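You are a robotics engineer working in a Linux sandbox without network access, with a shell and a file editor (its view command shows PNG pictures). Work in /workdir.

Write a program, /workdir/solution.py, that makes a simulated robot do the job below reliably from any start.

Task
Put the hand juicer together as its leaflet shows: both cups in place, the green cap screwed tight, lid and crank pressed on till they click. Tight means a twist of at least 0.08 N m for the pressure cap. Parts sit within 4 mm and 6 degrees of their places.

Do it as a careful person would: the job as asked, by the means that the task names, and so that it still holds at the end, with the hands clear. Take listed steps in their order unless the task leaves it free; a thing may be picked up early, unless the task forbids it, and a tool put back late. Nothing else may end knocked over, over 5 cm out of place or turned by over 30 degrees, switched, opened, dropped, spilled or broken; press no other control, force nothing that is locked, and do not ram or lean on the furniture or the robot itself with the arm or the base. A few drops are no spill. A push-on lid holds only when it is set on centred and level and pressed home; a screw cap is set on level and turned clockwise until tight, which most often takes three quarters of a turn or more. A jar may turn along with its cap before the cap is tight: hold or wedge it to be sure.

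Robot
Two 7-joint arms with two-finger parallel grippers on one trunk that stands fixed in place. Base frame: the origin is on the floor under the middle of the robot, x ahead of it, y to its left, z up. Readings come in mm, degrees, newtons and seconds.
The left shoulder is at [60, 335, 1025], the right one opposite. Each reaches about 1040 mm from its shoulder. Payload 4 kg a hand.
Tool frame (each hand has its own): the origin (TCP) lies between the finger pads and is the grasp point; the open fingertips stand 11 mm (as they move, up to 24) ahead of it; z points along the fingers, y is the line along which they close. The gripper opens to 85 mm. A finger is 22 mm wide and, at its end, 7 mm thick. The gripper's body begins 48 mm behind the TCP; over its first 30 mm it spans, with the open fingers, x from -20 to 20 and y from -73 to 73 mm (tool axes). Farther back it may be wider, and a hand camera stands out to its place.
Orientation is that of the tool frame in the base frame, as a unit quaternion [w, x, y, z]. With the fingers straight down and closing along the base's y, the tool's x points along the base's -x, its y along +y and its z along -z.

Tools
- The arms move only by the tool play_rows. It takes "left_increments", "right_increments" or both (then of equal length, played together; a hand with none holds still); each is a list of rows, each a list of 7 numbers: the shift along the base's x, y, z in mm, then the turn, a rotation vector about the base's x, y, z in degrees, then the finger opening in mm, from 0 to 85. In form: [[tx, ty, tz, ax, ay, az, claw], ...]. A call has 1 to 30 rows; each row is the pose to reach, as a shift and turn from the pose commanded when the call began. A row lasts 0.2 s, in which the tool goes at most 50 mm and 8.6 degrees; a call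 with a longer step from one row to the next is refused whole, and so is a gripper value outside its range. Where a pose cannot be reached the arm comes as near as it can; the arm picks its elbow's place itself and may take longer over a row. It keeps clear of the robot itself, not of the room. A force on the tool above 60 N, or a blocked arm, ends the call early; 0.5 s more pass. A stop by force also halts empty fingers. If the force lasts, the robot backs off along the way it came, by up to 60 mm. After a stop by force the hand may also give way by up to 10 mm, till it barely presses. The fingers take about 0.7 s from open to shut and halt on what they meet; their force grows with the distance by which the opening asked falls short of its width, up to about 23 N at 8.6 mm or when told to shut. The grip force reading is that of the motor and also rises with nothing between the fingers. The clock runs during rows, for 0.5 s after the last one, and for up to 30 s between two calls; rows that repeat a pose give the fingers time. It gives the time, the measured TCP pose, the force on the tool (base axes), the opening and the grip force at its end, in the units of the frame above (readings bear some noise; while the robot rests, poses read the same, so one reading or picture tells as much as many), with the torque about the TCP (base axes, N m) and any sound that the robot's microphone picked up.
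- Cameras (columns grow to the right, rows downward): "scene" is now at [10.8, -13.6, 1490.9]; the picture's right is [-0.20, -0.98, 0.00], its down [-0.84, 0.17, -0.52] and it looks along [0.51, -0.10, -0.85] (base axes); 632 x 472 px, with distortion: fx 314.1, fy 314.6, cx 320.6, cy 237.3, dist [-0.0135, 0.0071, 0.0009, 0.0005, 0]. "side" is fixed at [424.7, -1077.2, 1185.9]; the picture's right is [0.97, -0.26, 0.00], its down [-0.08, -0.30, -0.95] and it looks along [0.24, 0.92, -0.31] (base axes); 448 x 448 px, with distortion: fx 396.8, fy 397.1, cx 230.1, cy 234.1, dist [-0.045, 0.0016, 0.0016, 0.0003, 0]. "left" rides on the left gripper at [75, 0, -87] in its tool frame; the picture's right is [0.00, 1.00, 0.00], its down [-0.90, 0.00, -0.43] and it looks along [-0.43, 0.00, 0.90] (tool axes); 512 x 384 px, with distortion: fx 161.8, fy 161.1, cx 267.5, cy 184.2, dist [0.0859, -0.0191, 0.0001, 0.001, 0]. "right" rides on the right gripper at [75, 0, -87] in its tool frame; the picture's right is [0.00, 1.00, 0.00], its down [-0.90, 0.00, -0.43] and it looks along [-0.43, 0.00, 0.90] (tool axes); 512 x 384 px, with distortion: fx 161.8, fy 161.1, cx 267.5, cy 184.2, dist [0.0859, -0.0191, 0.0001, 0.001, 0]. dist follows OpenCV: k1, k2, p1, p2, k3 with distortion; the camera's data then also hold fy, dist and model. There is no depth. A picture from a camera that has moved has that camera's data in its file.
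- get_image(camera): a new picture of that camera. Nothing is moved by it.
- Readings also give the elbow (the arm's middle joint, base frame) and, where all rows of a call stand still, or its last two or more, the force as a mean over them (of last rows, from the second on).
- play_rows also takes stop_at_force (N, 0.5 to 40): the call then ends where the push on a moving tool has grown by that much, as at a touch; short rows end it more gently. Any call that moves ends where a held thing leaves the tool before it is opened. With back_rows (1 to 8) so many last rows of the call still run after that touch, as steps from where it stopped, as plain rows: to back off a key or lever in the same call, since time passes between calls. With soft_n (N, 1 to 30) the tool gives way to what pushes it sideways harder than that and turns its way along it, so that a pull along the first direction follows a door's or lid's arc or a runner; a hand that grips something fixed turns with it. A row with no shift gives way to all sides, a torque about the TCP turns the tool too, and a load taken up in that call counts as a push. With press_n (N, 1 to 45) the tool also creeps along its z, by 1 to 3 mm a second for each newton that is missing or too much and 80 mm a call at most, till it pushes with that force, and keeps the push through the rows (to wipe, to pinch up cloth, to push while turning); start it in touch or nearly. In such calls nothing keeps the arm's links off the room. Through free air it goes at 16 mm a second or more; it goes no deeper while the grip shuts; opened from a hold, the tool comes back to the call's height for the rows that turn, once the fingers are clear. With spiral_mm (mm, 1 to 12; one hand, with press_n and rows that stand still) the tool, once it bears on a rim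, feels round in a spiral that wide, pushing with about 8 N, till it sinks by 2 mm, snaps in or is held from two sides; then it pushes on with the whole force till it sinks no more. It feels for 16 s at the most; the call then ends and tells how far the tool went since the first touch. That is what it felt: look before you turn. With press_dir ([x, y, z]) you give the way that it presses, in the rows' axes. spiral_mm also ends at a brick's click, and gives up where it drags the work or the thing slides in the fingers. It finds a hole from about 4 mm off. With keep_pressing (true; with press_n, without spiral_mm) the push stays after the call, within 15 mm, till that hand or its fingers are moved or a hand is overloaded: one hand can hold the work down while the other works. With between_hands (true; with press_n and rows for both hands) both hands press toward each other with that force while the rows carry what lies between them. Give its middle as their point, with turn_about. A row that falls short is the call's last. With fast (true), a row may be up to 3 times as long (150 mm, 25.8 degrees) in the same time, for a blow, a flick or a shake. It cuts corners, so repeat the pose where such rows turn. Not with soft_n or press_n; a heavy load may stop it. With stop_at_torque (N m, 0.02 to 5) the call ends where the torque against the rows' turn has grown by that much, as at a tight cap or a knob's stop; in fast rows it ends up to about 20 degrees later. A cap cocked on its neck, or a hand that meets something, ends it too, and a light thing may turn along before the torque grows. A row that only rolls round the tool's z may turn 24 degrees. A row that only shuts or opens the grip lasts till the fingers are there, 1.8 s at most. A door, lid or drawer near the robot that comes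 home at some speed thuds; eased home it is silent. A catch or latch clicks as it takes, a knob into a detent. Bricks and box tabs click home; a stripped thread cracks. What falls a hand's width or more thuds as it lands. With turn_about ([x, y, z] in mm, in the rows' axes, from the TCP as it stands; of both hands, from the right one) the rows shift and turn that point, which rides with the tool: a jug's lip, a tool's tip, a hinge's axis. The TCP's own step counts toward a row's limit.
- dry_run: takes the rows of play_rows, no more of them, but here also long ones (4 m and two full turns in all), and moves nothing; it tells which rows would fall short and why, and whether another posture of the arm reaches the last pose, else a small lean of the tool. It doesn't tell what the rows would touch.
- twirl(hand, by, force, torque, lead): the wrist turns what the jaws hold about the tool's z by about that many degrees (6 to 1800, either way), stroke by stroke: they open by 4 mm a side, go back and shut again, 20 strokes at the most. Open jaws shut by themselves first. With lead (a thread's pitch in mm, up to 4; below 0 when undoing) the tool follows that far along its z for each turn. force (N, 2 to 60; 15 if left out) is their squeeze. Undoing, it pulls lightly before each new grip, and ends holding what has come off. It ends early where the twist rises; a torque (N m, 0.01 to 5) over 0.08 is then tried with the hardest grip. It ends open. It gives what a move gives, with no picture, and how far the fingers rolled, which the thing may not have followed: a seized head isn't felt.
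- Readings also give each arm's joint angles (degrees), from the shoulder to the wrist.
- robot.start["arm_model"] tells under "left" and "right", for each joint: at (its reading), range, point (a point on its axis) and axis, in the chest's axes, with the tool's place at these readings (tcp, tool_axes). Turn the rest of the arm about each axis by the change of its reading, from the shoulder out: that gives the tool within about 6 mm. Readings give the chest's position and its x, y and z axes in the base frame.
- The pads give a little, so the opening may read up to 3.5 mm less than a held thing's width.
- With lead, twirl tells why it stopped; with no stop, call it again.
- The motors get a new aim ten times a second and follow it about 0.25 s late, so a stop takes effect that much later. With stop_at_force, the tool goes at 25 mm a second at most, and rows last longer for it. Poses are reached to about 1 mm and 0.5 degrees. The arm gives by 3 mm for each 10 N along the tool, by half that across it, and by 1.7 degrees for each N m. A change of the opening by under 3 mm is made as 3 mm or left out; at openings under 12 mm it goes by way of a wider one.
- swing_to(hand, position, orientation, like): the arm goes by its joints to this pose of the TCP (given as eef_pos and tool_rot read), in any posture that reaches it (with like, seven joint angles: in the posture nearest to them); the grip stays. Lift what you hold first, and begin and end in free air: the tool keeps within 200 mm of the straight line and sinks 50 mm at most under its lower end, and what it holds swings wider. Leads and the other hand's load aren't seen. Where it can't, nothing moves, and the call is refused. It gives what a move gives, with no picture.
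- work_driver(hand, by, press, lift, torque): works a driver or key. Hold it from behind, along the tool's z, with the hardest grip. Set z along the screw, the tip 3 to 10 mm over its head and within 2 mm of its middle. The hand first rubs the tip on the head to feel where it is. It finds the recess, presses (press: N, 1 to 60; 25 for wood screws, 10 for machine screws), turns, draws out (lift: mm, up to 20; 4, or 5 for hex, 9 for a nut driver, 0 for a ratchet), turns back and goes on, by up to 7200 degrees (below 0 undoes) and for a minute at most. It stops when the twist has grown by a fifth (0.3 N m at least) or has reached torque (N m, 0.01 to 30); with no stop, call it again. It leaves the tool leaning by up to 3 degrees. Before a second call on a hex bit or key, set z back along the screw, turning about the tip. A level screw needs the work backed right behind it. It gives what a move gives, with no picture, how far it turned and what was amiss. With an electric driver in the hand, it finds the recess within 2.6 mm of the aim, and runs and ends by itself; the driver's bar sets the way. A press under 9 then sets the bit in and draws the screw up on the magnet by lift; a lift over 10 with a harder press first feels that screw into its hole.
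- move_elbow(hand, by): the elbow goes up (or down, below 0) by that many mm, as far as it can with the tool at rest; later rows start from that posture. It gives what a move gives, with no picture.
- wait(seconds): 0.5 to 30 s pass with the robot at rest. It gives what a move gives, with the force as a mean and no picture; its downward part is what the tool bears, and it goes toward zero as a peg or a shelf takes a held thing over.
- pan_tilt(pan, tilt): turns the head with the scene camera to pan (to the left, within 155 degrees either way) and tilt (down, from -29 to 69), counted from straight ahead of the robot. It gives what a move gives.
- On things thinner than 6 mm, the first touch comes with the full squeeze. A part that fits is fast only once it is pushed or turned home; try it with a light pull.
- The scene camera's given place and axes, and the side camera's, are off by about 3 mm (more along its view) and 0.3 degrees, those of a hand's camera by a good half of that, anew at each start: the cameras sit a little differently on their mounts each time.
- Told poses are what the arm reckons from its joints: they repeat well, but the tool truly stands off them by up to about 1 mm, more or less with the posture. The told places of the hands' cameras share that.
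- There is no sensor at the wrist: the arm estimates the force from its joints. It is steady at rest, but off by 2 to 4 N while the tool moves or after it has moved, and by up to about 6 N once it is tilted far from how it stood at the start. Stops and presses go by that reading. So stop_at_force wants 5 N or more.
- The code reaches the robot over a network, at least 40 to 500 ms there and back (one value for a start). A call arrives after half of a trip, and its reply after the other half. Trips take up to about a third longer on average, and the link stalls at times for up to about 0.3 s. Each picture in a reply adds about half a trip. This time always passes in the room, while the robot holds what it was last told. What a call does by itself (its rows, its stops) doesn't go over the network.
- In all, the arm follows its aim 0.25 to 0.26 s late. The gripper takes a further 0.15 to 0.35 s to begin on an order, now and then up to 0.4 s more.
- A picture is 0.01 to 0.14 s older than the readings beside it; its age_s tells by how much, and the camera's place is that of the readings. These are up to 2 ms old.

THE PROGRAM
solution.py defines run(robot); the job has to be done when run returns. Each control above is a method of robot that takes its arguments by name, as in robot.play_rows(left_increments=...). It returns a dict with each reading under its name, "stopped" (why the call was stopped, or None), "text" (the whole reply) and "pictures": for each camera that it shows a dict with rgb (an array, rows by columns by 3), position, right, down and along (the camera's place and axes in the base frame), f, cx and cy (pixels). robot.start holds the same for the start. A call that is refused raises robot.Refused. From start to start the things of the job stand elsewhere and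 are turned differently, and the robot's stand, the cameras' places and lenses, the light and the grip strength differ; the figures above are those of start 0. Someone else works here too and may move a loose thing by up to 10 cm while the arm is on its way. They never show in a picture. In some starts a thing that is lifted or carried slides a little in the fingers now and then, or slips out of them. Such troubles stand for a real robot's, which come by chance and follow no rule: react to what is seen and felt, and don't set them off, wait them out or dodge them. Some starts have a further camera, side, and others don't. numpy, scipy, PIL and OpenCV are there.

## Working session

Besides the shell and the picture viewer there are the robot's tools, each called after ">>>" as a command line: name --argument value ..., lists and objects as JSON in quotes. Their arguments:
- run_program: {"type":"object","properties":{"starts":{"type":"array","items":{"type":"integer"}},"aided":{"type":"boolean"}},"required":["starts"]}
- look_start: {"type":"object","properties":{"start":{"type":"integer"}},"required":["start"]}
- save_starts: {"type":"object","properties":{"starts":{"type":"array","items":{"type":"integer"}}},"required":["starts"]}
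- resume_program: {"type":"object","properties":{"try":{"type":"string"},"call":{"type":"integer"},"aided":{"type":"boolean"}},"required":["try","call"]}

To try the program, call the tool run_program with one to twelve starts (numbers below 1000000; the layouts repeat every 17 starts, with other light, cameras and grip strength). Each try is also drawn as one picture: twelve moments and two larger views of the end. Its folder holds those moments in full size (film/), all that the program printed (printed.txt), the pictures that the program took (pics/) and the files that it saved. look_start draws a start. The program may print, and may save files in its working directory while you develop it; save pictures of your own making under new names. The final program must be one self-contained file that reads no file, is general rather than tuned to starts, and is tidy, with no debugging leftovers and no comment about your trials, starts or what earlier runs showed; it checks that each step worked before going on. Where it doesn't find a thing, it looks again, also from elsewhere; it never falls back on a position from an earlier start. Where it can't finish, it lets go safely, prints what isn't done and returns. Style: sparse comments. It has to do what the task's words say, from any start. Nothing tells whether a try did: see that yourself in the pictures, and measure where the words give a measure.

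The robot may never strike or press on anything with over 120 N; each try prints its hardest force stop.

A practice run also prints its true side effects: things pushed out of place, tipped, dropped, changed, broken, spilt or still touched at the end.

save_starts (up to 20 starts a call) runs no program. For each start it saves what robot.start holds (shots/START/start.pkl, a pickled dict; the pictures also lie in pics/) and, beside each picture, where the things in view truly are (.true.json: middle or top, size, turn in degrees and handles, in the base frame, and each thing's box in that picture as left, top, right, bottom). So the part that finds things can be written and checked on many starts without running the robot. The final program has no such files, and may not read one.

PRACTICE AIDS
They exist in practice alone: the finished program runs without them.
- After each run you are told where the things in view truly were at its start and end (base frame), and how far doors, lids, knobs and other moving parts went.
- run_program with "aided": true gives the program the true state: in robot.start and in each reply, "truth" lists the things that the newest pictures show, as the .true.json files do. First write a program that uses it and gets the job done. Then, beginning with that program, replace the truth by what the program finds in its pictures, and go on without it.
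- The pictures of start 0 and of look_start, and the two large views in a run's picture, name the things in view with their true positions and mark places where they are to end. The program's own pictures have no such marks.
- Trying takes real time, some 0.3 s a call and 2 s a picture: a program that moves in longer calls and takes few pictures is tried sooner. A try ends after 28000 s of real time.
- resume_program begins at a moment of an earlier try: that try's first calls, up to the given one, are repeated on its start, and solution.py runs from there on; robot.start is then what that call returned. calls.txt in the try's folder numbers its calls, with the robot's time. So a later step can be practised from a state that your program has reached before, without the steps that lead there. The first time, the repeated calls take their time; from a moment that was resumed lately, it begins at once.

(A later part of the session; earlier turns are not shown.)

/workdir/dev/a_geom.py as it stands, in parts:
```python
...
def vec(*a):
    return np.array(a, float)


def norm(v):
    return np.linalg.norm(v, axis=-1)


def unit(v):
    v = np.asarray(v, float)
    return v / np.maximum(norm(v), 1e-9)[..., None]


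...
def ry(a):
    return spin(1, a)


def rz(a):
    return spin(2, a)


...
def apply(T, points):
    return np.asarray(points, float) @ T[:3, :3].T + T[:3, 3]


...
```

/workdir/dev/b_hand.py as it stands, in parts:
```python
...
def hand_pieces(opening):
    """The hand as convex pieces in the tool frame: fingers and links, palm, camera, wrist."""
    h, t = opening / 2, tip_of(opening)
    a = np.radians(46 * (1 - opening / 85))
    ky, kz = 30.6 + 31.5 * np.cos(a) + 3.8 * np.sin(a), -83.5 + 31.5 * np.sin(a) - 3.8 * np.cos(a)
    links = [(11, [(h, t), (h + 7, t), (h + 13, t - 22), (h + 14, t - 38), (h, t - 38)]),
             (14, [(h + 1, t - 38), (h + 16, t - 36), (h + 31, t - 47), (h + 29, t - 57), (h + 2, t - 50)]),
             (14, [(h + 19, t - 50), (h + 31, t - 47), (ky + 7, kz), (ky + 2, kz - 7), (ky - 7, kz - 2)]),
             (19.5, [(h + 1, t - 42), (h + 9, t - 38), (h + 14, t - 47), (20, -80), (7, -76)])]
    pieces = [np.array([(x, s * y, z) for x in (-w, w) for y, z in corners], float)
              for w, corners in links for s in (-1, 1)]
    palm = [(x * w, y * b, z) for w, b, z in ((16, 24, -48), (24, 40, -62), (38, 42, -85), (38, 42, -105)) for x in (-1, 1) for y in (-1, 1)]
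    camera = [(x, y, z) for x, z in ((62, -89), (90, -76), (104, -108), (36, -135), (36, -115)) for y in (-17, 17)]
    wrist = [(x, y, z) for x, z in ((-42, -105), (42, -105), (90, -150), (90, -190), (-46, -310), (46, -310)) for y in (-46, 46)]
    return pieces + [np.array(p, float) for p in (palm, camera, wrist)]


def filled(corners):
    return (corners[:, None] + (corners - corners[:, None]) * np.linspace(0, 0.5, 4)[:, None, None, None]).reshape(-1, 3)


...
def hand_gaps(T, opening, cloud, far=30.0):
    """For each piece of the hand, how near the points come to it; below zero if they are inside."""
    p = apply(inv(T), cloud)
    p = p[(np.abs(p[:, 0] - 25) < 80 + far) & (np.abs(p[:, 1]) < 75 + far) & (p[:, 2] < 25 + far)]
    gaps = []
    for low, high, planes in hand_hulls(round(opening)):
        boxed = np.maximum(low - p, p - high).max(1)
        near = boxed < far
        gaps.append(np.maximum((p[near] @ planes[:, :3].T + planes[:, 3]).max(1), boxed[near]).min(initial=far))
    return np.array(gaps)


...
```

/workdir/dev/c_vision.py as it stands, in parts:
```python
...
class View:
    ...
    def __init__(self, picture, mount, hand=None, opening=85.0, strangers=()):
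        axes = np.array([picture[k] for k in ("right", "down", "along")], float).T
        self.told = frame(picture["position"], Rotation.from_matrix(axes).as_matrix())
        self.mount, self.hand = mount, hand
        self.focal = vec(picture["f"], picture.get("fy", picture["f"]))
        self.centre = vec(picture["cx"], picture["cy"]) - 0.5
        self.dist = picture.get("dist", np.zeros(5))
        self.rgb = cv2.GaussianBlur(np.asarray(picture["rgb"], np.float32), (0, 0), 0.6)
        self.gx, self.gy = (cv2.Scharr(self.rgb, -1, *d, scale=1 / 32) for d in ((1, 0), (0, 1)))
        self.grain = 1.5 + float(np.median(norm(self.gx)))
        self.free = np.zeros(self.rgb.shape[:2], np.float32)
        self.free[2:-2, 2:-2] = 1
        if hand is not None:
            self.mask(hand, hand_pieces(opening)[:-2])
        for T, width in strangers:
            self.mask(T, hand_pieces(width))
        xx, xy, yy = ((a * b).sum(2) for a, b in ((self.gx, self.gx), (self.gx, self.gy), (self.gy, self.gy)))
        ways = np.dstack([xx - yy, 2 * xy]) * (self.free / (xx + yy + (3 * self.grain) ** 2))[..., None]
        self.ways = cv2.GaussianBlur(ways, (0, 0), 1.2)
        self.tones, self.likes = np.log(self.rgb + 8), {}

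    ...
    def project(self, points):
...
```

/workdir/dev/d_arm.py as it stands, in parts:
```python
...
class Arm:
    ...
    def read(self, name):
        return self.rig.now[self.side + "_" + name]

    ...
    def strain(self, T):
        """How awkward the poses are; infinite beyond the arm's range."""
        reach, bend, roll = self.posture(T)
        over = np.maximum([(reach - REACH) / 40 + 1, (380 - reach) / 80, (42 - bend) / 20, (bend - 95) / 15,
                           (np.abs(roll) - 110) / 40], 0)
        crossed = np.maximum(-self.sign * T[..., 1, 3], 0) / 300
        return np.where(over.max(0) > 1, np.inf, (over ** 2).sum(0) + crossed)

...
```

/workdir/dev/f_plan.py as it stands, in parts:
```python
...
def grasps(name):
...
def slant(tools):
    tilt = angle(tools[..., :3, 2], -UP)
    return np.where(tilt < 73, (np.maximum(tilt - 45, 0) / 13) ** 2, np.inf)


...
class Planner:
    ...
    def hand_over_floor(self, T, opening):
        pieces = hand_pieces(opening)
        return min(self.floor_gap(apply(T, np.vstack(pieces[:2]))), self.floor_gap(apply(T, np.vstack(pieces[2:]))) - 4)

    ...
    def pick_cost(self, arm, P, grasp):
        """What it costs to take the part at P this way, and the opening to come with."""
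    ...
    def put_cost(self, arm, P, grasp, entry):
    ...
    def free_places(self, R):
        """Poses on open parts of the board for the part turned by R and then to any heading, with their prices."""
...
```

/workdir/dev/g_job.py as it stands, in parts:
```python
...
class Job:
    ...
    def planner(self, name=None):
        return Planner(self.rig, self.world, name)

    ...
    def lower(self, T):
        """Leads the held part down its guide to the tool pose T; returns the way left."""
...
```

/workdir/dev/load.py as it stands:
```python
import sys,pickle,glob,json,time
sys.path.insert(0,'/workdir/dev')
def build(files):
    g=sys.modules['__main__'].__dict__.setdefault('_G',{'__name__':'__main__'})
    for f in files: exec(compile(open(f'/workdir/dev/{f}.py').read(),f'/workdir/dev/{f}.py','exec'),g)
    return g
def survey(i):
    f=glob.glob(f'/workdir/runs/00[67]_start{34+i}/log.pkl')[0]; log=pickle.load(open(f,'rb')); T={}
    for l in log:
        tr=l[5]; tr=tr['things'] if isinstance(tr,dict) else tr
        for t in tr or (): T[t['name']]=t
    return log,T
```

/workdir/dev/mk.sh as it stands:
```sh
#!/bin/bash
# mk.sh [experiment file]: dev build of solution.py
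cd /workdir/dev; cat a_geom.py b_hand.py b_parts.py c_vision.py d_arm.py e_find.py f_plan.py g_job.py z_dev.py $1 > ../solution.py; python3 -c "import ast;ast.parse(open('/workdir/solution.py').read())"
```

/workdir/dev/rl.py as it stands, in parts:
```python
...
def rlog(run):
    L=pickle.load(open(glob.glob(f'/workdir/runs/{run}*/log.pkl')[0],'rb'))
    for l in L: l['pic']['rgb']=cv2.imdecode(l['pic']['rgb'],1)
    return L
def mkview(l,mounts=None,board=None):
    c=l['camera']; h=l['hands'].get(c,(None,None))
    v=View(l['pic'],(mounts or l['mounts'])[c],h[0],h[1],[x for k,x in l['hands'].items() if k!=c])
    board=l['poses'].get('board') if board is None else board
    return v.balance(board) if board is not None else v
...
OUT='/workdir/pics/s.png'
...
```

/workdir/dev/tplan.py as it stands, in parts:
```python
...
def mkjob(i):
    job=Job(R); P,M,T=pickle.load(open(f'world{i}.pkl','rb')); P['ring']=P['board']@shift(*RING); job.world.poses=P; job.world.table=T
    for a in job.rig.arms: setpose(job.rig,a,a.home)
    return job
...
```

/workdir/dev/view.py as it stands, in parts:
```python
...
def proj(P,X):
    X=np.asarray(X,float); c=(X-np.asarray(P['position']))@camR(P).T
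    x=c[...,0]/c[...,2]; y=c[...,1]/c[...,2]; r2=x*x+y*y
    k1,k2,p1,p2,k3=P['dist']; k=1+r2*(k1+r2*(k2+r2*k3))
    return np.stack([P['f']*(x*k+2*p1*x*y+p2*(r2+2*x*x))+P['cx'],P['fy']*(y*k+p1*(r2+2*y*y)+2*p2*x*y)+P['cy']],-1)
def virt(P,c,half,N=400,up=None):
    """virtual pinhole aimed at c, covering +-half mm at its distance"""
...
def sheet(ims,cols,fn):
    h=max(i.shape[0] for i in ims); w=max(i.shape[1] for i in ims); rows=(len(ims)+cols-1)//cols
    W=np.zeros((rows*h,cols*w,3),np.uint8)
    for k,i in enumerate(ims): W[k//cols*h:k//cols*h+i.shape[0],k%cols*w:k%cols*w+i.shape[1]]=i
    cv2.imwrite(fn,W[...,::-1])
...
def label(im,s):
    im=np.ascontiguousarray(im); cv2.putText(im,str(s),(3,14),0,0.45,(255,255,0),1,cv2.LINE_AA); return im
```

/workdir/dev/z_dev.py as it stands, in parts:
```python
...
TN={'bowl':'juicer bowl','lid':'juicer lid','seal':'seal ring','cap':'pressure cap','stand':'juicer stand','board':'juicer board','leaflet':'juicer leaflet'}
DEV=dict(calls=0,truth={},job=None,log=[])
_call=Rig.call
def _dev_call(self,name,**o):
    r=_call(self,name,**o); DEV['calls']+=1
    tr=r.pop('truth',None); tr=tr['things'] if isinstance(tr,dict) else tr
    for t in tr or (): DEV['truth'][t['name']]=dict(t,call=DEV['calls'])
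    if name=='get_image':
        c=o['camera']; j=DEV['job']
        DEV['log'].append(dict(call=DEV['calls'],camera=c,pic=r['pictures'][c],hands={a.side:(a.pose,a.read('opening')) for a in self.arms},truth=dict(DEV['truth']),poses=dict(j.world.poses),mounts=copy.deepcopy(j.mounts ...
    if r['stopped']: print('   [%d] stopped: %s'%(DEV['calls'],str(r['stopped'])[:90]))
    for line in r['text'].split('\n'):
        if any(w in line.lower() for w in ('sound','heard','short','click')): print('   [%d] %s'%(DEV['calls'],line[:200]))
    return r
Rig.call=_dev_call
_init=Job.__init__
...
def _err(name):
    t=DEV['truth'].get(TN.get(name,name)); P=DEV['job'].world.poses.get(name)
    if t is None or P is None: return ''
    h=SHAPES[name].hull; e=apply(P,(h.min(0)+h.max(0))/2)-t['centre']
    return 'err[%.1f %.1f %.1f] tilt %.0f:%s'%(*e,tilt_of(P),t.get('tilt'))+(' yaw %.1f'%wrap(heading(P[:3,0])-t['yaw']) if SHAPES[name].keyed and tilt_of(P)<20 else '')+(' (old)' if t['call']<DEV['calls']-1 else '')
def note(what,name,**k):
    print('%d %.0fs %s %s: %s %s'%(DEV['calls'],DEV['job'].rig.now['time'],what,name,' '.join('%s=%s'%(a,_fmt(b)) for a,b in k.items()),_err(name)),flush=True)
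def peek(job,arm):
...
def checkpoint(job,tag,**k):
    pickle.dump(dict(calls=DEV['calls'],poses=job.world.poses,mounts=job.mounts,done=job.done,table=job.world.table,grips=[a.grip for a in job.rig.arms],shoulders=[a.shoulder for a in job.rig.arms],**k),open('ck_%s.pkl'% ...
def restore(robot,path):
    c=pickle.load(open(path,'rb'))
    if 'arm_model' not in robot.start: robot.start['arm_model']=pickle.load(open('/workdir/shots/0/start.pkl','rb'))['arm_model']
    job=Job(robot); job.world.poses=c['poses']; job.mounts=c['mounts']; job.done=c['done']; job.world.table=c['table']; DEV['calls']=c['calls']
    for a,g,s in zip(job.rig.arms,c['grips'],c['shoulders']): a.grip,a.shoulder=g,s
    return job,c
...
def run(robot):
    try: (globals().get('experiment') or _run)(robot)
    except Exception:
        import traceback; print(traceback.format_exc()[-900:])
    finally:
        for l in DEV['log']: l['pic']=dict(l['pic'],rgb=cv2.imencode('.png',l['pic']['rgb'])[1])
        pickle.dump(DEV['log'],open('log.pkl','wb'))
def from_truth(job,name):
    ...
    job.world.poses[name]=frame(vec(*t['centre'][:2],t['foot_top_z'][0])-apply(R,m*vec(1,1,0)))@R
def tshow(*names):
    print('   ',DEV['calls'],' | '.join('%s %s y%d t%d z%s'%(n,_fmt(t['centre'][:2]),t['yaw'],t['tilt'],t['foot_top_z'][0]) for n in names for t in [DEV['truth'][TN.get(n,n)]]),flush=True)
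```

```bash
cd /workdir/dev; cat > t.py <<'E'
from rl import *
L=rlog('014_start60')+rlog('019_start60')+rlog('023_start60')
out=[]
for l in L:
    c=l['camera']
    if c=='scene': continue
    o='left' if c=='right' else 'right'; T,w=l['hands'][o]; v=mkview(l); m=apply(T,(0,0,-90)); d=v.eye-m
    if norm(d)<300 and v.project(m[None])[0].min()>30: out.append((abs(unit(d)@T[:3,1]),l,T,w))
out.sort(key=lambda t:-t[0]); ims=[]
for s,l,T,w in out[:1]+out[4:5]+out[-1:]:
    c=apply(T,(10,0,-70)); P=dict(l['pic']); v=mkview(l); Q=v.pose
    P.update(position=Q[:3,3],right=Q[:3,0],down=Q[:3,1],along=Q[:3,2],cx=P['cx']-.5,cy=P['cy']-.5)
    W=virt(P,c,110,420,vec(0,0,1)); im=W['rgb'].copy()
    for p in hand_pieces(w)[8:]:
        cv2.polylines(im,[cv2.convexHull(proj(W,apply(T,p)).astype(np.int32))],True,(0,255,255),1)
    ims.append(label(im,'%.2f'%s))
sheet(ims,OUT,3) if 0 else cv2.imwrite(OUT,np.hstack(ims)[...,::-1])
E
python3 t.py
```

```text
(no output)
```

View /workdir/pics/s.png

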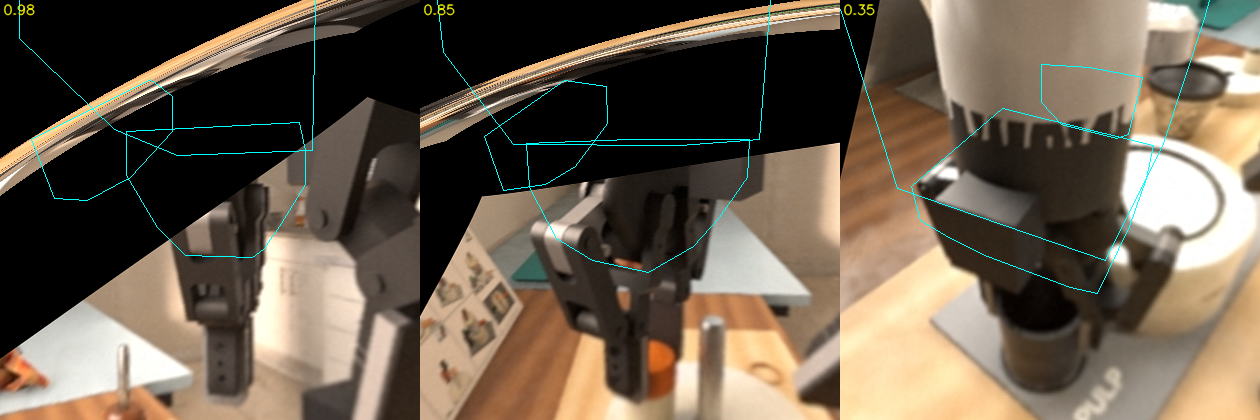

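```bash
cd /workdir/dev; cat > t.py <<'E'
from rl import *
L=[]
for r in ('012_start19','012_start43','012_start60','013_start60','014_start60','019_start60','020_start60','021_start60','022_start60','023_start60','024_start60','011_start60'):
    try: L+=rlog(r)
    except Exception: pass
out=[]
for l in L:
    c=l['camera']
    if c=='scene': continue
    o='left' if c=='right' else 'right'; T,w=l['hands'][o]; v=mkview(l); m=apply(T,(-30,0,-110)); d=v.eye-m; uv=v.project(m[None])[0]
    if norm(d)<420 and 30<uv[0]<480 and 30<uv[1]<350:
        e=np.round(unit(d)@T[:3,:3],1)
        if not any(norm(e-x[0])<.25 for x in out): out.append((e,l,T,w))
print([x[0] for x in out]); ims=[]
for s,l,T,w in sorted(out,key=lambda x:-abs(x[0][1]))[:6]:
    c=apply(T,(0,0,-90)); P=dict(l['pic']); v=mkview(l); Q=v.pose
    P.update(position=Q[:3,3],right=Q[:3,0],down=Q[:3,1],along=Q[:3,2],cx=P['cx']-.5,cy=P['cy']-.5)
    W=virt(P,c,120,400,vec(0,0,1)); im=W['rgb'].copy()
    for p in hand_pieces(w)[8:]:
        cv2.polylines(im,[cv2.convexHull(proj(W,apply(T,p)).astype(np.int32))],True,(0,255,255),1)
    ims.append(label(im,str(s)))
ims+=[0*ims[0]]*(6-len(ims))
cv2.imwrite(OUT,np.vstack([np.hstack(ims[:3]),np.hstack(ims[3:])])[...,::-1])
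E
python3 t.py
```

```text
[array([-0.5,  0.7,  0.4]), array([-0.5,  0.4, -0.8]), array([0.9, 0.4, 0.2]), array([-0.7,  0.5, -0.4]), array([-0.1, -1. , -0. ]), array([ 0.2, -1. , -0. ])]
```

View /workdir/pics/s.png

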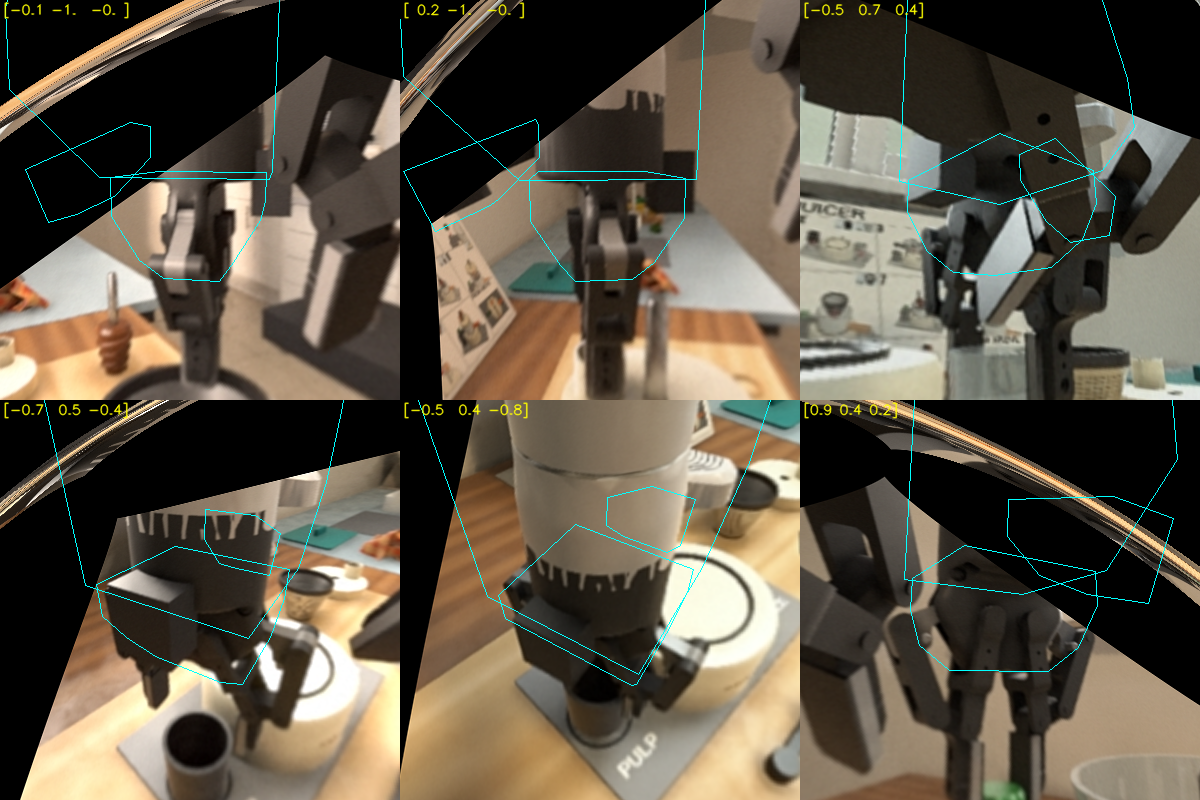

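```bash
cd /workdir/dev; python3 - <<'E'
s=open('b_hand.py').read()
a=s.index('    palm = ['); b=s.index('def filled')
s=s[:a]+'''    palm = [(x * w, y * b, z) for w, b, z in ((16, 24, -48), (20, 40, -62), (20, 42, -105)) for x in (-1, 1) for y in (-1, 1)]
    socket = itertools.product((-61, -36), (-23, 23), (-123, -80))
    camera = [(x, y, z) for x, z in ((62, -89), (90, -76), (104, -108), (36, -135), (36, -115)) for y in (-17, 17)]
    wrist = [apply(rz(a), (r, 0, z)) for r, z in ((42, -101), (50, -310)) for a in range(0, 360, 45)]
    wrist += itertools.product((90,), (-46, 46), (-150, -190))
    return pieces + [np.array(list(p), float) for p in (palm, socket, camera, wrist)]


'''+s[b:]
s=s.replace("fingers and links, palm, camera, wrist","fingers and links, palm, cable socket, camera, wrist")
s=s.replace("(np.abs(p[:, 0] - 25) < 80 + far)","(np.abs(p[:, 0] - 22) < 83 + far)")
open('b_hand.py','w').write(s)
E
sed -i 's/hand_pieces(opening)\[:-2\]/hand_pieces(opening)[:-3]/' c_vision.py; cp t.py t_hand.py; python3 t.py >/dev/null; python3 tplan.py 12 0 | cut -c1-500
```

```text
12: cap:r(1, 16)>[521.  41.] 7.0, pul:l(0, 0) 0.0, jui:r(0, 0) 0.0, bow:l(0, 8) 1.1, cap:l(0, 0) 0.1, sea:l(0, 8) 1.3, str:r(0, 8) 3.1, aug:r(0, 16) 1.8, lid:r(0, 20) 2.9, press16, pus:l(0, 20) 3.5, cra:l(1, 55)>[525. 261.] 5.7, cra:l(0, -20) 2.7, press16 | 532s sim, 21s cpu
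0: pul:l(0, 0) 0.0, jui:r(0, 0) 0.0, bow:l(0, 12) 2.1, cap:l(0, 16) 1.8, sea:r(0, 0) 0.0, str:r(1, 70)>[538. 177.] 9.4, str:r(0, 0) 1.8, aug:r(0, 8) 0.8, lid:r(0, 12) 1.4, press0, pus:r(0, 8) 1.9, cra:r(0, 45)>[ 681. -395.] 7.2, cra:r(0, 8) 1.0, press8 | 492s sim, 14s cpu
```

View /workdir/pics/s.png

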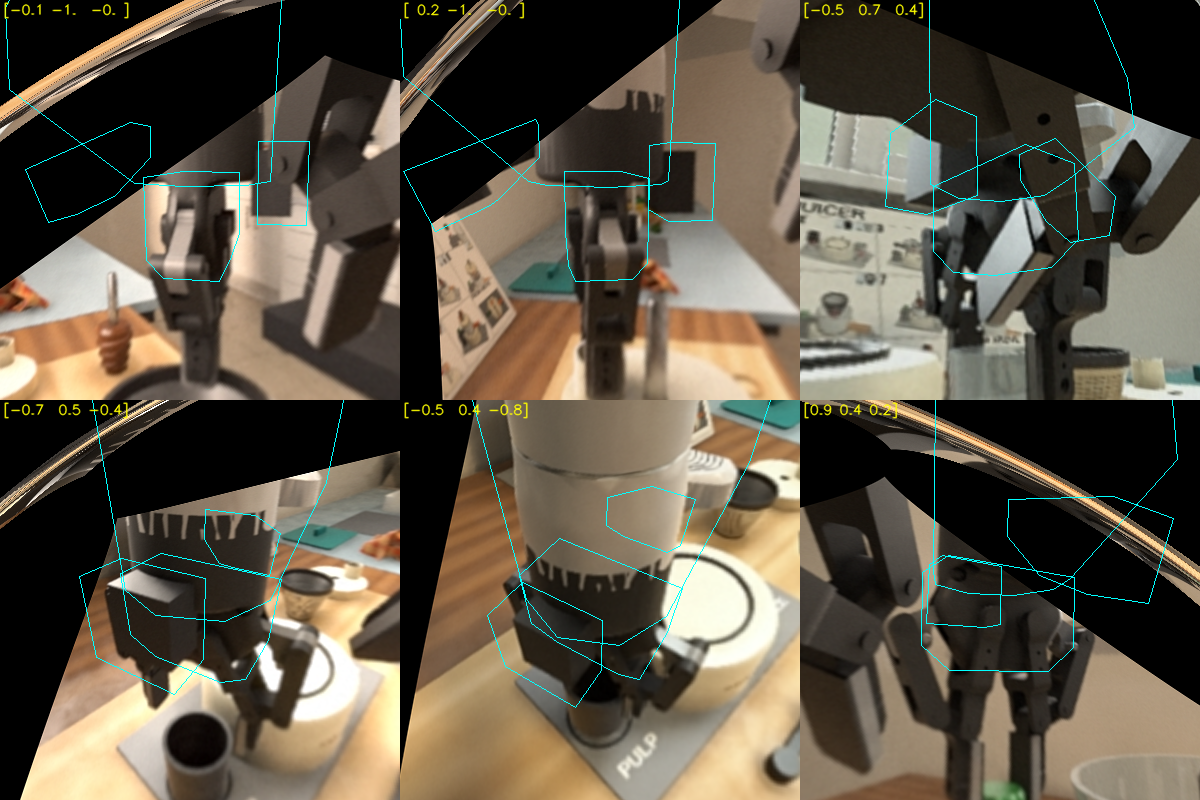

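```bash
cd /workdir/dev; sed -i 's/itertools.product((-61, -36), (-23, 23), (-123, -80))/itertools.product((-55, -36), (-20, 20), (-121, -81))/' b_hand.py
python3 - <<'E'
s=open('z_dev.py').read()
a=s.index("    if r['stopped']"); b=s.index("    return r\n")
s=s[:a]+'''    if r['stopped'] and 'as much as was asked' not in r['stopped'] and 'torque grew' not in r['stopped']: log('   [%d] stopped: %s'%(DEV['calls'],str(r['stopped'])[:110]))
    for line in r['text'].split('\\n'):
        if any(w in line.lower() for w in ('sound','heard','short','click')): log('   [%d] %s'%(DEV['calls'],line[:200]))
    if name!='get_image': DEV['trace'].append((DEV['calls'],r['time'],name,{k:v for k,v in o.items() if 'incr' not in k},r['stopped'],{a.side:(a.pose,a.read('opening'),a.read('ft_force'),a.read('joint angles')) for a in self.arms}))
'''+s[b:]
s=s.replace("DEV=dict(calls=0,truth={},job=None,log=[])","""DEV=dict(calls=0,truth={},job=None,log=[],trace=[],said=[])
_print=print
def log(*a): _print(*a,file=open('notes.txt','a'))
def print(*a): log('%d'%DEV['calls'],*a); DEV['said'].append('[%d] '%DEV['calls']+' '.join(map(str,a)).replace('Trouble with the ','')[:75])""")
s=s.replace("    print('%d %.0fs %s %s: %s %s'","    log('%d %.0fs %s %s: %s %s'").replace(",_err(name)),flush=True)",",_err(name)))")
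s=s.replace("done=job.done,table=job.world.table,","done=job.done,table=job.world.table,fallen=job.world.fallen,")
s=s.replace("job.world.table=c['table'];","job.world.table=c['table']; job.world.fallen=c.get('fallen',set());")
s=s.replace("import traceback; print(traceback.format_exc()[-900:])","import traceback; log(traceback.format_exc()); _print(traceback.format_exc()[-500:])")
s=s.replace("        pickle.dump(DEV['log'],open('log.pkl','wb'))","""        pickle.dump(DEV['log'],open('log.pkl','wb')); pickle.dump(DEV['trace'],open('trace.pkl','wb'))
        _print('done %d; '%len(DEV['job'].done)+' '.join(DEV['said'][:6]))""")
s=s.replace("def tshow(*names):\n    print(","def tshow(*names):\n    log(").replace("for t in [DEV['truth'][TN.get(n,n)]]),flush=True)","for t in [DEV['truth'][TN.get(n,n)]]))")
open('z_dev.py','w').write(s)
E
./mk.sh; df -h /workdir | tail -1; du -sh ../runs
```

```text
/dev/vda        252G  2.3G   79G   3% /
834M	../runs
```

>>> run_program --starts '[68,77,71,80]' --aided true

```text
start 68: the program ran to its end; ended at 857 s after 437 calls; force stops 0; side effects: none; picture: runs/025_start68/film.png
truly, at the start (base frame, mm): juicer stand middle [650.0, -94.0, 804.0], turned -91.0 degrees; juice cup middle [547.0, -334.0, 784.0], turned -165.0 degrees; juicer bowl middle [745.0, 275.0, 792.0], turned -17.0 degrees; seal ring middle [512.0, -7.0, 756.0], turned -4.0 degrees; auger middle [486.0, -423.0, 823.0], turned -156.0 degrees; strainer middle [825.0, -375.0, 781.0], turned 2.0 degrees; pulp cup middle [487.0, 117.0, 784.0], turned -12.0 degrees; pusher middle [477.0, -260.0, 773.0], turned 78.0 degrees; juicer lid middle [649.0, -479.0, 779.0], turned -80.0 degrees; crank middle [483.0, -103.0, 764.0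], turned 121.0 degrees; pressure cap middle [796.0, 55.0, 761.0], turned 175.0 degrees; juicer board middle [630.0, -94.0, 748.0], turned -91.0 degrees
truly, at the end (base frame, mm): juicer stand middle [650.0, -94.0, 804.0], turned -91.0 degrees; juice cup middle [647.0, -212.0, 790.0], turned -166.0 degrees; juicer bowl middle [660.0, -96.0, 872.0], turned -90.0 degrees; seal ring middle [650.0, -96.0, 841.0], turned -4.0 degrees; auger middle [650.0, -96.0, 921.0], turned -51.0 degrees; strainer middle [650.0, -96.0, 882.0], turned -37.0 degrees; pulp cup middle [653.0, 23.0, 790.0], turned 61.0 degrees; pusher middle [686.0, -97.0, 947.0], turned -37.0 degrees; juicer lid middle [650.0, -96.0, 927.0], turned -91.0 degrees; crank middle [617.0, -96.0, 995.0], turned -90.0 degrees; pressure cap middle [650.0, 8.0, 865.0], turned 100.0 degrees
done 10; [253] strainer: the fingers missed it.

start 77: the program ran to its end; ended at 859 s after 466 calls; force stops 0; side effects: none; picture: runs/025_start77/film.png
truly, at the start (base frame, mm): juicer stand middle [588.0, -52.0, 804.0], turned -90.0 degrees; juice cup middle [485.0, -260.0, 784.0], turned 165.0 degrees; juicer bowl middle [589.0, 324.0, 792.0], turned -89.0 degrees; seal ring middle [447.0, 94.0, 756.0], turned -26.0 degrees; auger middle [505.0, -385.0, 823.0], turned 139.0 degrees; strainer middle [664.0, -272.0, 788.0], turned -90.0 degrees; pulp cup middle [428.0, 230.0, 784.0], turned 58.0 degrees; pusher middle [747.0, -182.0, 761.0], turned 111.0 degrees; juicer lid middle [662.0, -416.0, 779.0], turned 143.0 degrees; crank middle [448.0, -46.0, 773.0], turned 0.0 degrees; pressure cap middle [478.0, 315.0, 761.0], turned 62.0 degrees; juicer board middle [568.0, -52.0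, 748.0], turned -90.0 degrees
truly, at the end (base frame, mm): juicer stand middle [588.0, -52.0, 804.0], turned -90.0 degrees; juice cup middle [588.0, -169.0, 790.0], turned 105.0 degrees; juicer bowl middle [598.0, -52.0, 872.0], turned -90.0 degrees; seal ring middle [588.0, -53.0, 841.0], turned -35.0 degrees; auger middle [588.0, -52.0, 921.0], turned -88.0 degrees; strainer middle [588.0, -53.0, 882.0], turned -76.0 degrees; pulp cup middle [587.0, 67.0, 790.0], turned 125.0 degrees; pusher middle [623.0, -54.0, 947.0], turned -132.0 degrees; juicer lid middle [588.0, -52.0, 927.0], turned -93.0 degrees; crank middle [555.0, -53.0, 995.0], turned -88.0 degrees; pressure cap middle [588.0, 52.0, 865.0], turned -17.0 degrees
done 10; [388] crank: it slipped out of the fingers. [410] crank: it slipped out of the fingers.

start 71: the program ran to its end; ended at 533 s after 327 calls; force stops 0; side effects: none; picture: runs/025_start71/film.png
truly, at the start (base frame, mm): juicer stand middle [494.0, -13.0, 804.0], turned -90.0 degrees; juice cup middle [708.0, -153.0, 767.0], turned 105.0 degrees; juicer bowl middle [499.0, 339.0, 792.0], turned -170.0 degrees; seal ring middle [665.0, -77.0, 744.0], turned 115.0 degrees; auger middle [491.0, -234.0, 823.0], turned 161.0 degrees; strainer middle [707.0, -286.0, 775.0], turned -110.0 degrees; pulp cup middle [313.0, 196.0, 784.0], turned -157.0 degrees; pusher middle [353.0, -72.0, 773.0], turned 121.0 degrees; juicer lid middle [430.0, -432.0, 778.0], turned -132.0 degrees; crank middle [349.0, 60.0, 765.0], turned -64.0 degrees; pressure cap middle [661.0, 157.0, 755.0], turned -93.0 degrees; juicer board middle [474.0, -13.0, 748.0], turned -90.0 degrees; juicer leaflet middle [853.0, -239.0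, 873.0], turned -89.0 degrees
truly, at the end (base frame, mm): juicer stand middle [494.0, -13.0, 804.0], turned -90.0 degrees; juice cup middle [494.0, -131.0, 790.0], turned 53.0 degrees; juicer bowl middle [504.0, -13.0, 872.0], turned -90.0 degrees; seal ring middle [665.0, -77.0, 744.0], turned 115.0 degrees; auger middle [491.0, -234.0, 823.0], turned 161.0 degrees; strainer middle [707.0, -286.0, 775.0], turned -110.0 degrees; pulp cup middle [493.0, 104.0, 790.0], turned 127.0 degrees; pusher middle [353.0, -72.0, 773.0], turned 121.0 degrees; juicer lid middle [430.0, -432.0, 778.0], turned -132.0 degrees; crank middle [349.0, 60.0, 765.0], turned -64.0 degrees; pressure cap middle [473.0, 235.0, 767.0], turned 0.0 degrees; kitchen cloth middle [537.0, -761.0, 763.0], its own corners [[506.0, -857.0, 746.0], [579.0, -829.0, 741.0], [549.0, -681.0, 741.0], [430.0, -732.0, 741.0]], 24% lying open
done 3; [325] Stopped: the cap could not be put in place. Not done: cap, seal, strainer,

start 80: the program ran to its end; ended at 1100 s after 562 calls; force stops 0; side effects: none; picture: runs/025_start80/film.png
truly, at the start (base frame, mm): juicer stand middle [681.0, -8.0, 804.0], turned -90.0 degrees; juice cup middle [519.0, -185.0, 784.0], turned -67.0 degrees; juicer bowl middle [690.0, 390.0, 792.0], turned -72.0 degrees; seal ring middle [498.0, 126.0, 756.0], turned -3.0 degrees; auger middle [510.0, -300.0, 823.0], turned -148.0 degrees; strainer middle [670.0, -229.0, 788.0], turned 81.0 degrees; pulp cup middle [540.0, 191.0, 784.0], turned -90.0 degrees; pusher middle [668.0, 196.0, 773.0], turned -76.0 degrees; juicer lid middle [692.0, -387.0, 779.0], turned -43.0 degrees; crank middle [479.0, -76.0, 759.0], turned -161.0 degrees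; pressure cap middle [803.0, -38.0, 761.0], turned -14.0 degrees; juicer board middle [661.0, -8.0, 748.0], turned -90.0 degrees
truly, at the end (base frame, mm): juicer stand middle [681.0, -8.0, 804.0], turned -90.0 degrees; juice cup middle [682.0, -125.0, 790.0], turned -82.0 degrees; juicer bowl middle [691.0, -9.0, 872.0], turned -89.0 degrees; seal ring middle [682.0, -9.0, 841.0], turned 94.0 degrees; auger middle [681.0, -9.0, 921.0], turned -74.0 degrees; strainer middle [681.0, -10.0, 882.0], turned 124.0 degrees; pulp cup middle [681.0, 110.0, 790.0], turned -29.0 degrees; pusher middle [717.0, -9.0, 947.0], turned 4.0 degrees; juicer lid middle [682.0, -9.0, 927.0], turned -88.0 degrees; crank middle [648.0, -9.0, 995.0], turned -90.0 degrees; pressure cap middle [680.0, 95.0, 865.0], turned -31.0 degrees
done 10; [29] cap: it is no longer where it was. [324] lid: it slipped out of the fingers. [406] crank: the left arm did not get there. [490] crank: it does not go in. [531] crank: the right arm did not get there.
```

```bash
cd /workdir; grep -v "^ *\[" runs/025_start71/notes.txt | grep -v "surveyed\|base \|pregrasp" | sed -n '22,60p' | cut -c1-190
```

```text
80 154s in hand juice cup: support=[0.58 376.1] moved=[-1.6 1.6 1.3 -0.91 1.1 -0.85] err[0.6 -0.6 -0.9] tilt 1:2
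82 157s set down juice cup: left=0.82 err[0.3 -0.6 -1.2] tilt 0:1
89 169s located juice cup: score=0.44 by=1.43 err[0.6 -0.2 0.3] tilt 0:0
89 169s follow strainer: share=0.13 score=0.32 by=7.65 err[4.0 4.3 0.6] tilt 66:70
89 169s plan juice cup: arm=right kind=[0 0 0] cost=0.00 final=True opening=78.50 goal=[494.4 -131.0 758.0] err[0.6 -0.2 0.3] tilt 0:0
95 182s gripped juice cup: width=56.80 expected=56.50 err[-0.4 0.4 0.0] tilt 0:0
97 184s in hand juice cup: support=[0.63 413.4] moved=[0.35 -0.89 0.08 -0.02 -0.14 0.00] err[0.9 0.7 -0.0] tilt 0:0
99 192s no view : why=there is no clear way for the left hand 
102 198s in hand juice cup: support=[0.54 642.2] moved=[-0.04 1.7 -0.68 0.10 0.24 -0.00] err[0.9 -0.4 0.6] tilt 0:0
104 202s lowered juice cup: left=1.32 force=[-0.70 0.90 7.6] err[1.2 -0.2 0.3] tilt 0:0
109 211s seated juice cup: share=0.60 off=[-0.74 1.5 0.04] tilt=1.22 yaw=0.01 err[2.3 0.1 0.1] tilt 0:0
115 220s located bowl: score=0.66 by=0.66 err[-1.3 0.8 0.7] tilt 0:0 yaw -0.5
115 220s plan bowl: arm=left kind=[0 0 0] cost=0.11 final=True opening=32 goal=[494.7 -13.8 832.1] err[-1.3 0.8 0.7] tilt 0:0 yaw -0.5
121 232s gripped bowl: width=9.60 expected=10 err[-0.1 -0.3 0.9] tilt 0:0 yaw -0.4
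123 234s in hand bowl: support=[0.67 976.1] moved=[-0.96 -1.2 0.86 -0.02 -0.24 -0.04] err[1.2 0.2 -0.0] tilt 0:0 yaw -0.4
127 241s in hand bowl: support=[0.55 1753.4] moved=[0.49 0.73 -0.52 -0.08 0.24 -0.13] err[-0.0 -0.1 0.2] tilt 1:1 yaw 0.2
130 249s lowered bowl: left=1.65 force=[1.9 -0.60 0.70] err[-0.5 -0.2 0.6] tilt 0:0 yaw 0.2
135 255s seated bowl: share=0.60 off=[0.15 0.95 0.83] tilt=0.51 yaw=0.11 err[-0.0 -0.0 0.1] tilt 0:0 yaw 0.1
140 261s located cap: score=0.45 by=0.89 err[-0.4 0.5 0.7] tilt 91:90
140 261s plan cap: arm=left kind=[0 90 0] cost=7.35 final=False opening=51 goal=[473.3 245.0 766.1] err[-0.4 0.5 0.7] tilt 91:90
146 270s gripped cap: width=29.20 expected=29 err[0.7 -0.5 0.7] tilt 91:90
148 272s in hand cap: support=[0.60 103.8] moved=[-0.08 -0.13 0.66 0.00 -1.1 -0.04] err[-0.1 -0.5 -0.6] tilt 92:90
150 276s in hand cap: support=[0.65 111.1] moved=[-0.51 -0.85 0.19 -0.00 0.30 0.04] err[1.2 0.5 -1.3] tilt 90:89
152 279s set down cap: left=0.19 err[0.2 1.0 -1.2] tilt 90:89
159 288s located cap: score=0.68 by=2.56 err[0.5 0.5 0.0] tilt 90:90
159 288s plan cap: arm=left kind=[0 90 0] cost=6.88 final=False opening=51 goal=[473.3 245.0 766.1] err[0.5 0.5 0.0] tilt 90:90
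165 300s gripped cap: width=29.20 expected=29 err[-0.4 0.5 0.0] tilt 90:90
167 301s in hand cap: support=[0.63 114.8] moved=[-0.64 -1.3 0.38 -0.00 -0.11 0.09] err[0.4 0.9 -1.2] tilt 90:90
169 303s in hand cap: support=[0.67 111.5] moved=[-0.19 0.29 0.40 -0.00 0.30 0.05] err[0.5 1.2 -0.6] tilt 90:90
171 306s set down cap: left=0.42 err[0.2 0.6 -1.0] tilt 90:89
178 316s located cap: score=0.67 by=4.34 err[0.1 0.1 0.1] tilt 90:90
178 316s plan cap: arm=left kind=[0 90 0] cost=6.88 final=False opening=51 goal=[473.3 245.0 766.1] err[0.1 0.1 0.1] tilt 90:90
184 327s gripped cap: width=30.00 expected=29 err[0.3 1.2 0.0] tilt 90:90
186 328s in hand cap: support=[0.63 122.3] moved=[-0.50 -1.00 0.61 -0.00 -0.19 0.53] err[1.2 0.9 -1.1] tilt 91:90
188 330s in hand cap: support=[0.61 122.2] moved=[0.04 0.01 0.01 -0.00 -0.01 0.26] err[0.2 0.7 -0.6] tilt 90:89
190 333s set down cap: left=0.65 err[0.7 0.3 -1.1] tilt 90:90
197 343s located cap: score=0.68 by=2.69 err[0.3 -0.0 0.0] tilt 90:90
197 343s plan cap: arm=left kind=[0 90 0] cost=6.88 final=False opening=51 goal=[473.3 245.0 766.1] err[0.3 -0.0 0.0] tilt 90:90
203 354s gripped cap: width=29.20 expected=29 err[-0.5 -0.0 -0.0] tilt 90:90
```

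```bash
cd /workdir; grep -h "stroke" runs/025_start68/notes.txt | cut -c1-90 | tail -5; grep -h "centred\|pressed" runs/025_start{68,77,80}/notes.txt | cut -c1-170; grep -h "^ *\[" runs/025_start{68,77,80}/notes.txt | cut -c1-230
```

```text
177 367s stroke cap: n=13 rolled=46.60 held=0.16 twist=0.04 err[-3.5 -1.8 5.0] tilt 0:0
182 375s stroke cap: n=14 rolled=16.36 held=0.52 twist=0.46 err[-4.5 -2.8 5.0] tilt 0:0
187 382s stroke cap: n=15 rolled=10.18 held=0.09 twist=0.07 err[-4.5 -1.8 5.0] tilt 0:0
192 389s stroke cap: n=16 rolled=12.27 held=0.69 twist=0.66 err[-4.5 -1.8 5.0] tilt 0:0
197 396s stroke cap: n=17 rolled=8.11 held=0.57 twist=0.56 err[-6.5 -3.8 5.0] tilt 0:0
204 408s centred? bowl: off=[-2.0 -0.64 0.41] yaw=-2.27 share=0.58 err[-0.4 0.7 0.3] tilt 0:0 yaw 0.4
217 435s centred? bowl: off=[-0.11 -0.96 0.36] yaw=-0.31 share=0.58 err[0.3 0.4 0.3] tilt 0:0 yaw 0.4
355 702s pressed lid: left=3.08 force=[-5.3 -2.7 22.1] at=[0.46 -0.61 -2.0] lean=0.00 err[1.0 0.0 1.3] tilt 0:0 yaw -0.1
430 844s pressed crank: left=5.22 force=[-0.80 -2.5 21.3] at=[1.0 0.60 -0.51] lean=8.00 err[0.4 0.2 1.3] tilt 0:0 yaw -0.1
436 853s centred? bowl: off=[1.3 0.60 0.33] yaw=1.26 share=0.59 err[0.5 0.5 0.2] tilt 0:0 yaw -0.0
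231 418s centred? bowl: off=[-2.3 -0.89 0.31] yaw=-2.45 share=0.54 err[-0.4 -1.0 0.5] tilt 0:0 yaw -0.1
244 443s centred? bowl: off=[1.2 0.06 0.12] yaw=0.21 share=0.56 err[-0.4 -0.7 0.3] tilt 0:0 yaw 0.6
350 642s pressed lid: left=2.33 force=[-2.8 -1.9 21.3] at=[-0.33 0.17 -2.7] lean=0.00 err[0.1 0.3 1.4] tilt 0:0 yaw -0.8
448 825s pressed crank: left=4.01 force=[-1.0 -2.0 22.7] at=[1.5 0.03 -1.6] lean=0.00 err[1.0 0.0 1.4] tilt 0:0 yaw -0.3
454 834s centred? bowl: off=[2.0 0.88 0.13] yaw=1.77 share=0.50 err[0.2 -0.6 0.3] tilt 0:0 yaw 0.1
465 854s centred? bowl: off=[-0.26 0.41 -0.08] yaw=-0.32 share=0.50 err[-0.1 -0.9 0.1] tilt 0:0 yaw 0.0
215 437s centred? bowl: off=[-2.0 -0.17 0.05] yaw=-1.22 share=0.58 err[-0.2 -0.1 0.0] tilt 0:0 yaw 0.3
228 465s centred? bowl: off=[-0.59 -0.51 -0.10] yaw=0.02 share=0.58 err[-0.7 -0.3 -0.1] tilt 0:0 yaw 0.6
362 724s pressed lid: left=2.80 force=[-2.0 -1.8 20.0] at=[1.8 0.04 -3.2] lean=16.00 err[-1.2 0.2 1.1] tilt 0:0 yaw -2.3
542 1059s pressed crank: left=4.48 force=[-2.5 -2.4 21.0] at=[0.77 0.53 -0.94] lean=16.00 err[-1.0 -0.9 0.1] tilt 0:0 yaw 0.4
548 1067s centred? bowl: off=[3.2 0.19 0.09] yaw=1.63 share=0.49 err[0.0 -1.2 0.1] tilt 0:0 yaw 0.2
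561 1095s centred? bowl: off=[0.62 0.93 -0.06] yaw=0.23 share=0.44 err[0.8 0.1 -0.0] tilt 0:0 yaw -0.2
   [251] stopped: stopped in row 2 (right hand): the held thing left the tool; the commanded pose is now the measured one
   [355] heard: snap
   [430] heard: snap
   [350] heard: snap
   [388] stopped: stopped in row 5 (right hand): the held thing left the tool; the commanded pose is now the measured one
   [410] stopped: stopped in row 5 (right hand): the held thing left the tool; the commanded pose is now the measured one
   [410] heard: thud
   [448] heard: snap
   [324] stopped: stopped in row 5 (right hand): the held thing left the tool; the commanded pose is now the measured one
   [362] heard: snap
   [363] stopped: stopped in row 4 (right hand): the held thing left the tool; the commanded pose is now the measured one
   [405] left hand out of reach, approached as far as the arm can: row 21 (row 21: joint 5, 7 at its end (1 is at the shoulder); short by 5.0 mm and 6.0 degrees)
   [406] left hand out of reach, approached as far as the arm can: row 1 (row 1: joint 5, 7 at its end (1 is at the shoulder); short by 24.0 mm and 8.0 degrees)
   [530] right hand out of reach, approached as far as the arm can: row 15 (row 15: joint 6 at its end (1 is at the shoulder); short by 32.0 mm and 8.0 degrees)
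   [542] heard: snap
```

```bash
cd /workdir/dev; cat > t.py <<'E'
from tplan import *
L=rlog('025_start71'); l=[l for l in L if l['call']>=198][0]
job=mkjob(3); job.world.poses=dict(l['poses']); W=job.world; P=W.poses['cap']; print(P.round(2))
pl=job.planner('cap'); goals,prices=pl.free_places(ry(0)); arm=job.rig.arms[0]
for g in grasps('cap'):
    T=P@g.tool
    if abs(T[2,1])<.1 and 20<abs(g.lean)<75 and T[2,2]<0:
        pc=[pl.put_cost(arm,G_,g,30)+arm.strain(G_@g.tool) for G_ in goals[:12]]
        print(g.kind,'%.1f'%(arm.strain(T)+slant(T)),'%.1f'%pl.pick_cost(arm,P,g)[0],'%.1f'%min(pc),'floor %.1f'%pl.hand_over_floor(goals[0]@g.tool,29))
E
python3 t.py; cd ..; grep -A12 "located strainer" runs/025_start68/notes.txt | head -24 | cut -c1-200
```

```text
[[-0.0000e+00  1.0000e+00  1.0000e-02  4.7025e+02]
 [ 0.0000e+00  1.0000e-02 -1.0000e+00  2.4496e+02]
 [-1.0000e+00  0.0000e+00 -0.0000e+00  7.6701e+02]
 [ 0.0000e+00  0.0000e+00  0.0000e+00  1.0000e+00]]
(0, 24, 0) 2.9 inf 0.1 floor 2.9
(0, 35, 0) 0.6 inf 0.5 floor 1.4
(0, 45, 0) 0.0 inf 1.6 floor 0.4
(0, 55, 0) 0.0 inf 3.5 floor -0.3
(0, 62, 0) 0.0 inf 5.4 floor -0.6
(0, 70, 0) 0.0 inf inf floor -10.0
(0, -24, 0) inf inf 0.0 floor 2.9
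(0, -35, 0) inf inf 0.0 floor 1.4
(0, -45, 0) inf inf 0.6 floor 0.4
(0, -55, 0) inf inf inf floor -11.5
(0, -62, 0) inf inf inf floor -27.2
(0, -70, 0) inf inf inf floor -46.8
(1, 24, 0) 2.9 inf 0.1 floor 7.2
(1, 35, 0) 0.6 inf 0.4 floor 5.6
(1, 45, 0) 0.0 inf 1.0 floor 4.5
(1, 55, 0) 0.0 inf 1.9 floor 3.6
(1, 62, 0) 0.0 inf 3.2 floor 3.1
(1, 70, 0) 0.0 inf inf floor -6.5
(1, -24, 0) inf inf 0.0 floor 7.2
(1, -35, 0) inf inf 0.0 floor 5.6
(1, -45, 0) inf inf 0.0 floor 4.5
(1, -55, 0) inf inf inf floor -7.6
(1, -62, 0) inf inf inf floor -23.5
(1, -70, 0) inf inf inf floor -43.3
246 491s located strainer: score=0.48 by=0.59 err[0.9 -0.6 0.3] tilt 51:51
246 491s plan strainer: arm=right kind=[1 70 0] cost=9.37 final=False opening=85 goal=[537.0 178.6 752.0] err[0.9 -0.6 0.3] tilt 51:51
248 494s pregrasp strainer: score=0.49 err[0.9 -0.6 0.3] tilt 51:51
   [251] stopped: stopped in row 2 (right hand): the held thing left the tool; the commanded pose is now the measured one
251 501s gripped strainer: width=26.30 expected=64 err[-35.3 -9.6 3.4] tilt 51:4
253 Trouble with the strainer: the fingers missed it.
257 510s located strainer: score=0.62 by=37.37 err[0.5 0.1 -0.2] tilt 0:0
261 518s located strainer: score=0.61 by=1.81 err[-0.1 -1.5 -0.7] tilt 0:0
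261 518s follow lid: share=0.06 score=0.86 by=1.85 err[0.9 -0.4 -0.0] tilt 0:0 yaw 1.1
261 518s plan strainer: arm=right kind=[0 24 180] cost=3.26 final=False opening=26.50 goal=[724.8 -346.0 752.0] err[-0.1 -1.5 -0.7] tilt 0:0
264 525s pregrasp strainer: score=0.58 err[-0.1 -1.5 -0.7] tilt 0:0
267 531s gripped strainer: width=5.50 expected=4.50 err[1.2 0.4 -1.9] tilt 0:1
269 533s in hand strainer: support=[0.66 500.9] moved=[-0.34 -0.42 -1.2 -1.4 0.63 -0.24] err[0.6 -0.4 0.0] tilt 2:1
271 536s in hand strainer: support=[0.73 505.9] moved=[0.56 0.85 -0.44 0.17 -0.20 -0.09] err[-0.4 -1.1 0.3] tilt 0:0
273 541s set down strainer: left=1.06 err[-0.3 -0.4 0.3] tilt 0:1
280 553s located strainer: score=0.53 by=3.12 err[-0.5 -1.0 -2.8] tilt 1:0
280 553s plan strainer: arm=right kind=[0 0 0] cost=1.17 final=True opening=26.50 goal=[648.7 -92.9 846.3] err[-0.5 -1.0 -2.8] tilt 1:0
283 561s pregrasp strainer: score=0.45 err[-0.5 -1.0 -2.8] tilt 1:0
286 567s gripped strainer: width=5.20 expected=4.50 err[-0.1 -1.0 -2.7] tilt 1:0
288 569s in hand strainer: support=[0.70 516.9] moved=[1.2 0.49 -2.0 0.02 -0.87 0.51] err[0.2 -2.0 -0.7] tilt 0:0
292 576s in hand strainer: support=[0.62 1195.6] moved=[-0.97 -0.09 -0.35 -0.31 -0.10 -0.42] err[0.5 -0.7 -0.3] tilt 0:0
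292 576s base bowl: eyes=2 err[-0.1 -0.8 0.3] tilt 0:0 yaw 0.3
295 588s lowered strainer: left=0.51 force=[-0.70 -1.6 1.6] err[0.3 -0.8 -0.5] tilt 0:0
300 595s seated strainer: share=0.58 off=[0.18 -0.22 -1.1] tilt=0.15 yaw=0.00 err[0.2 -0.8 0.2] tilt 0:0
```

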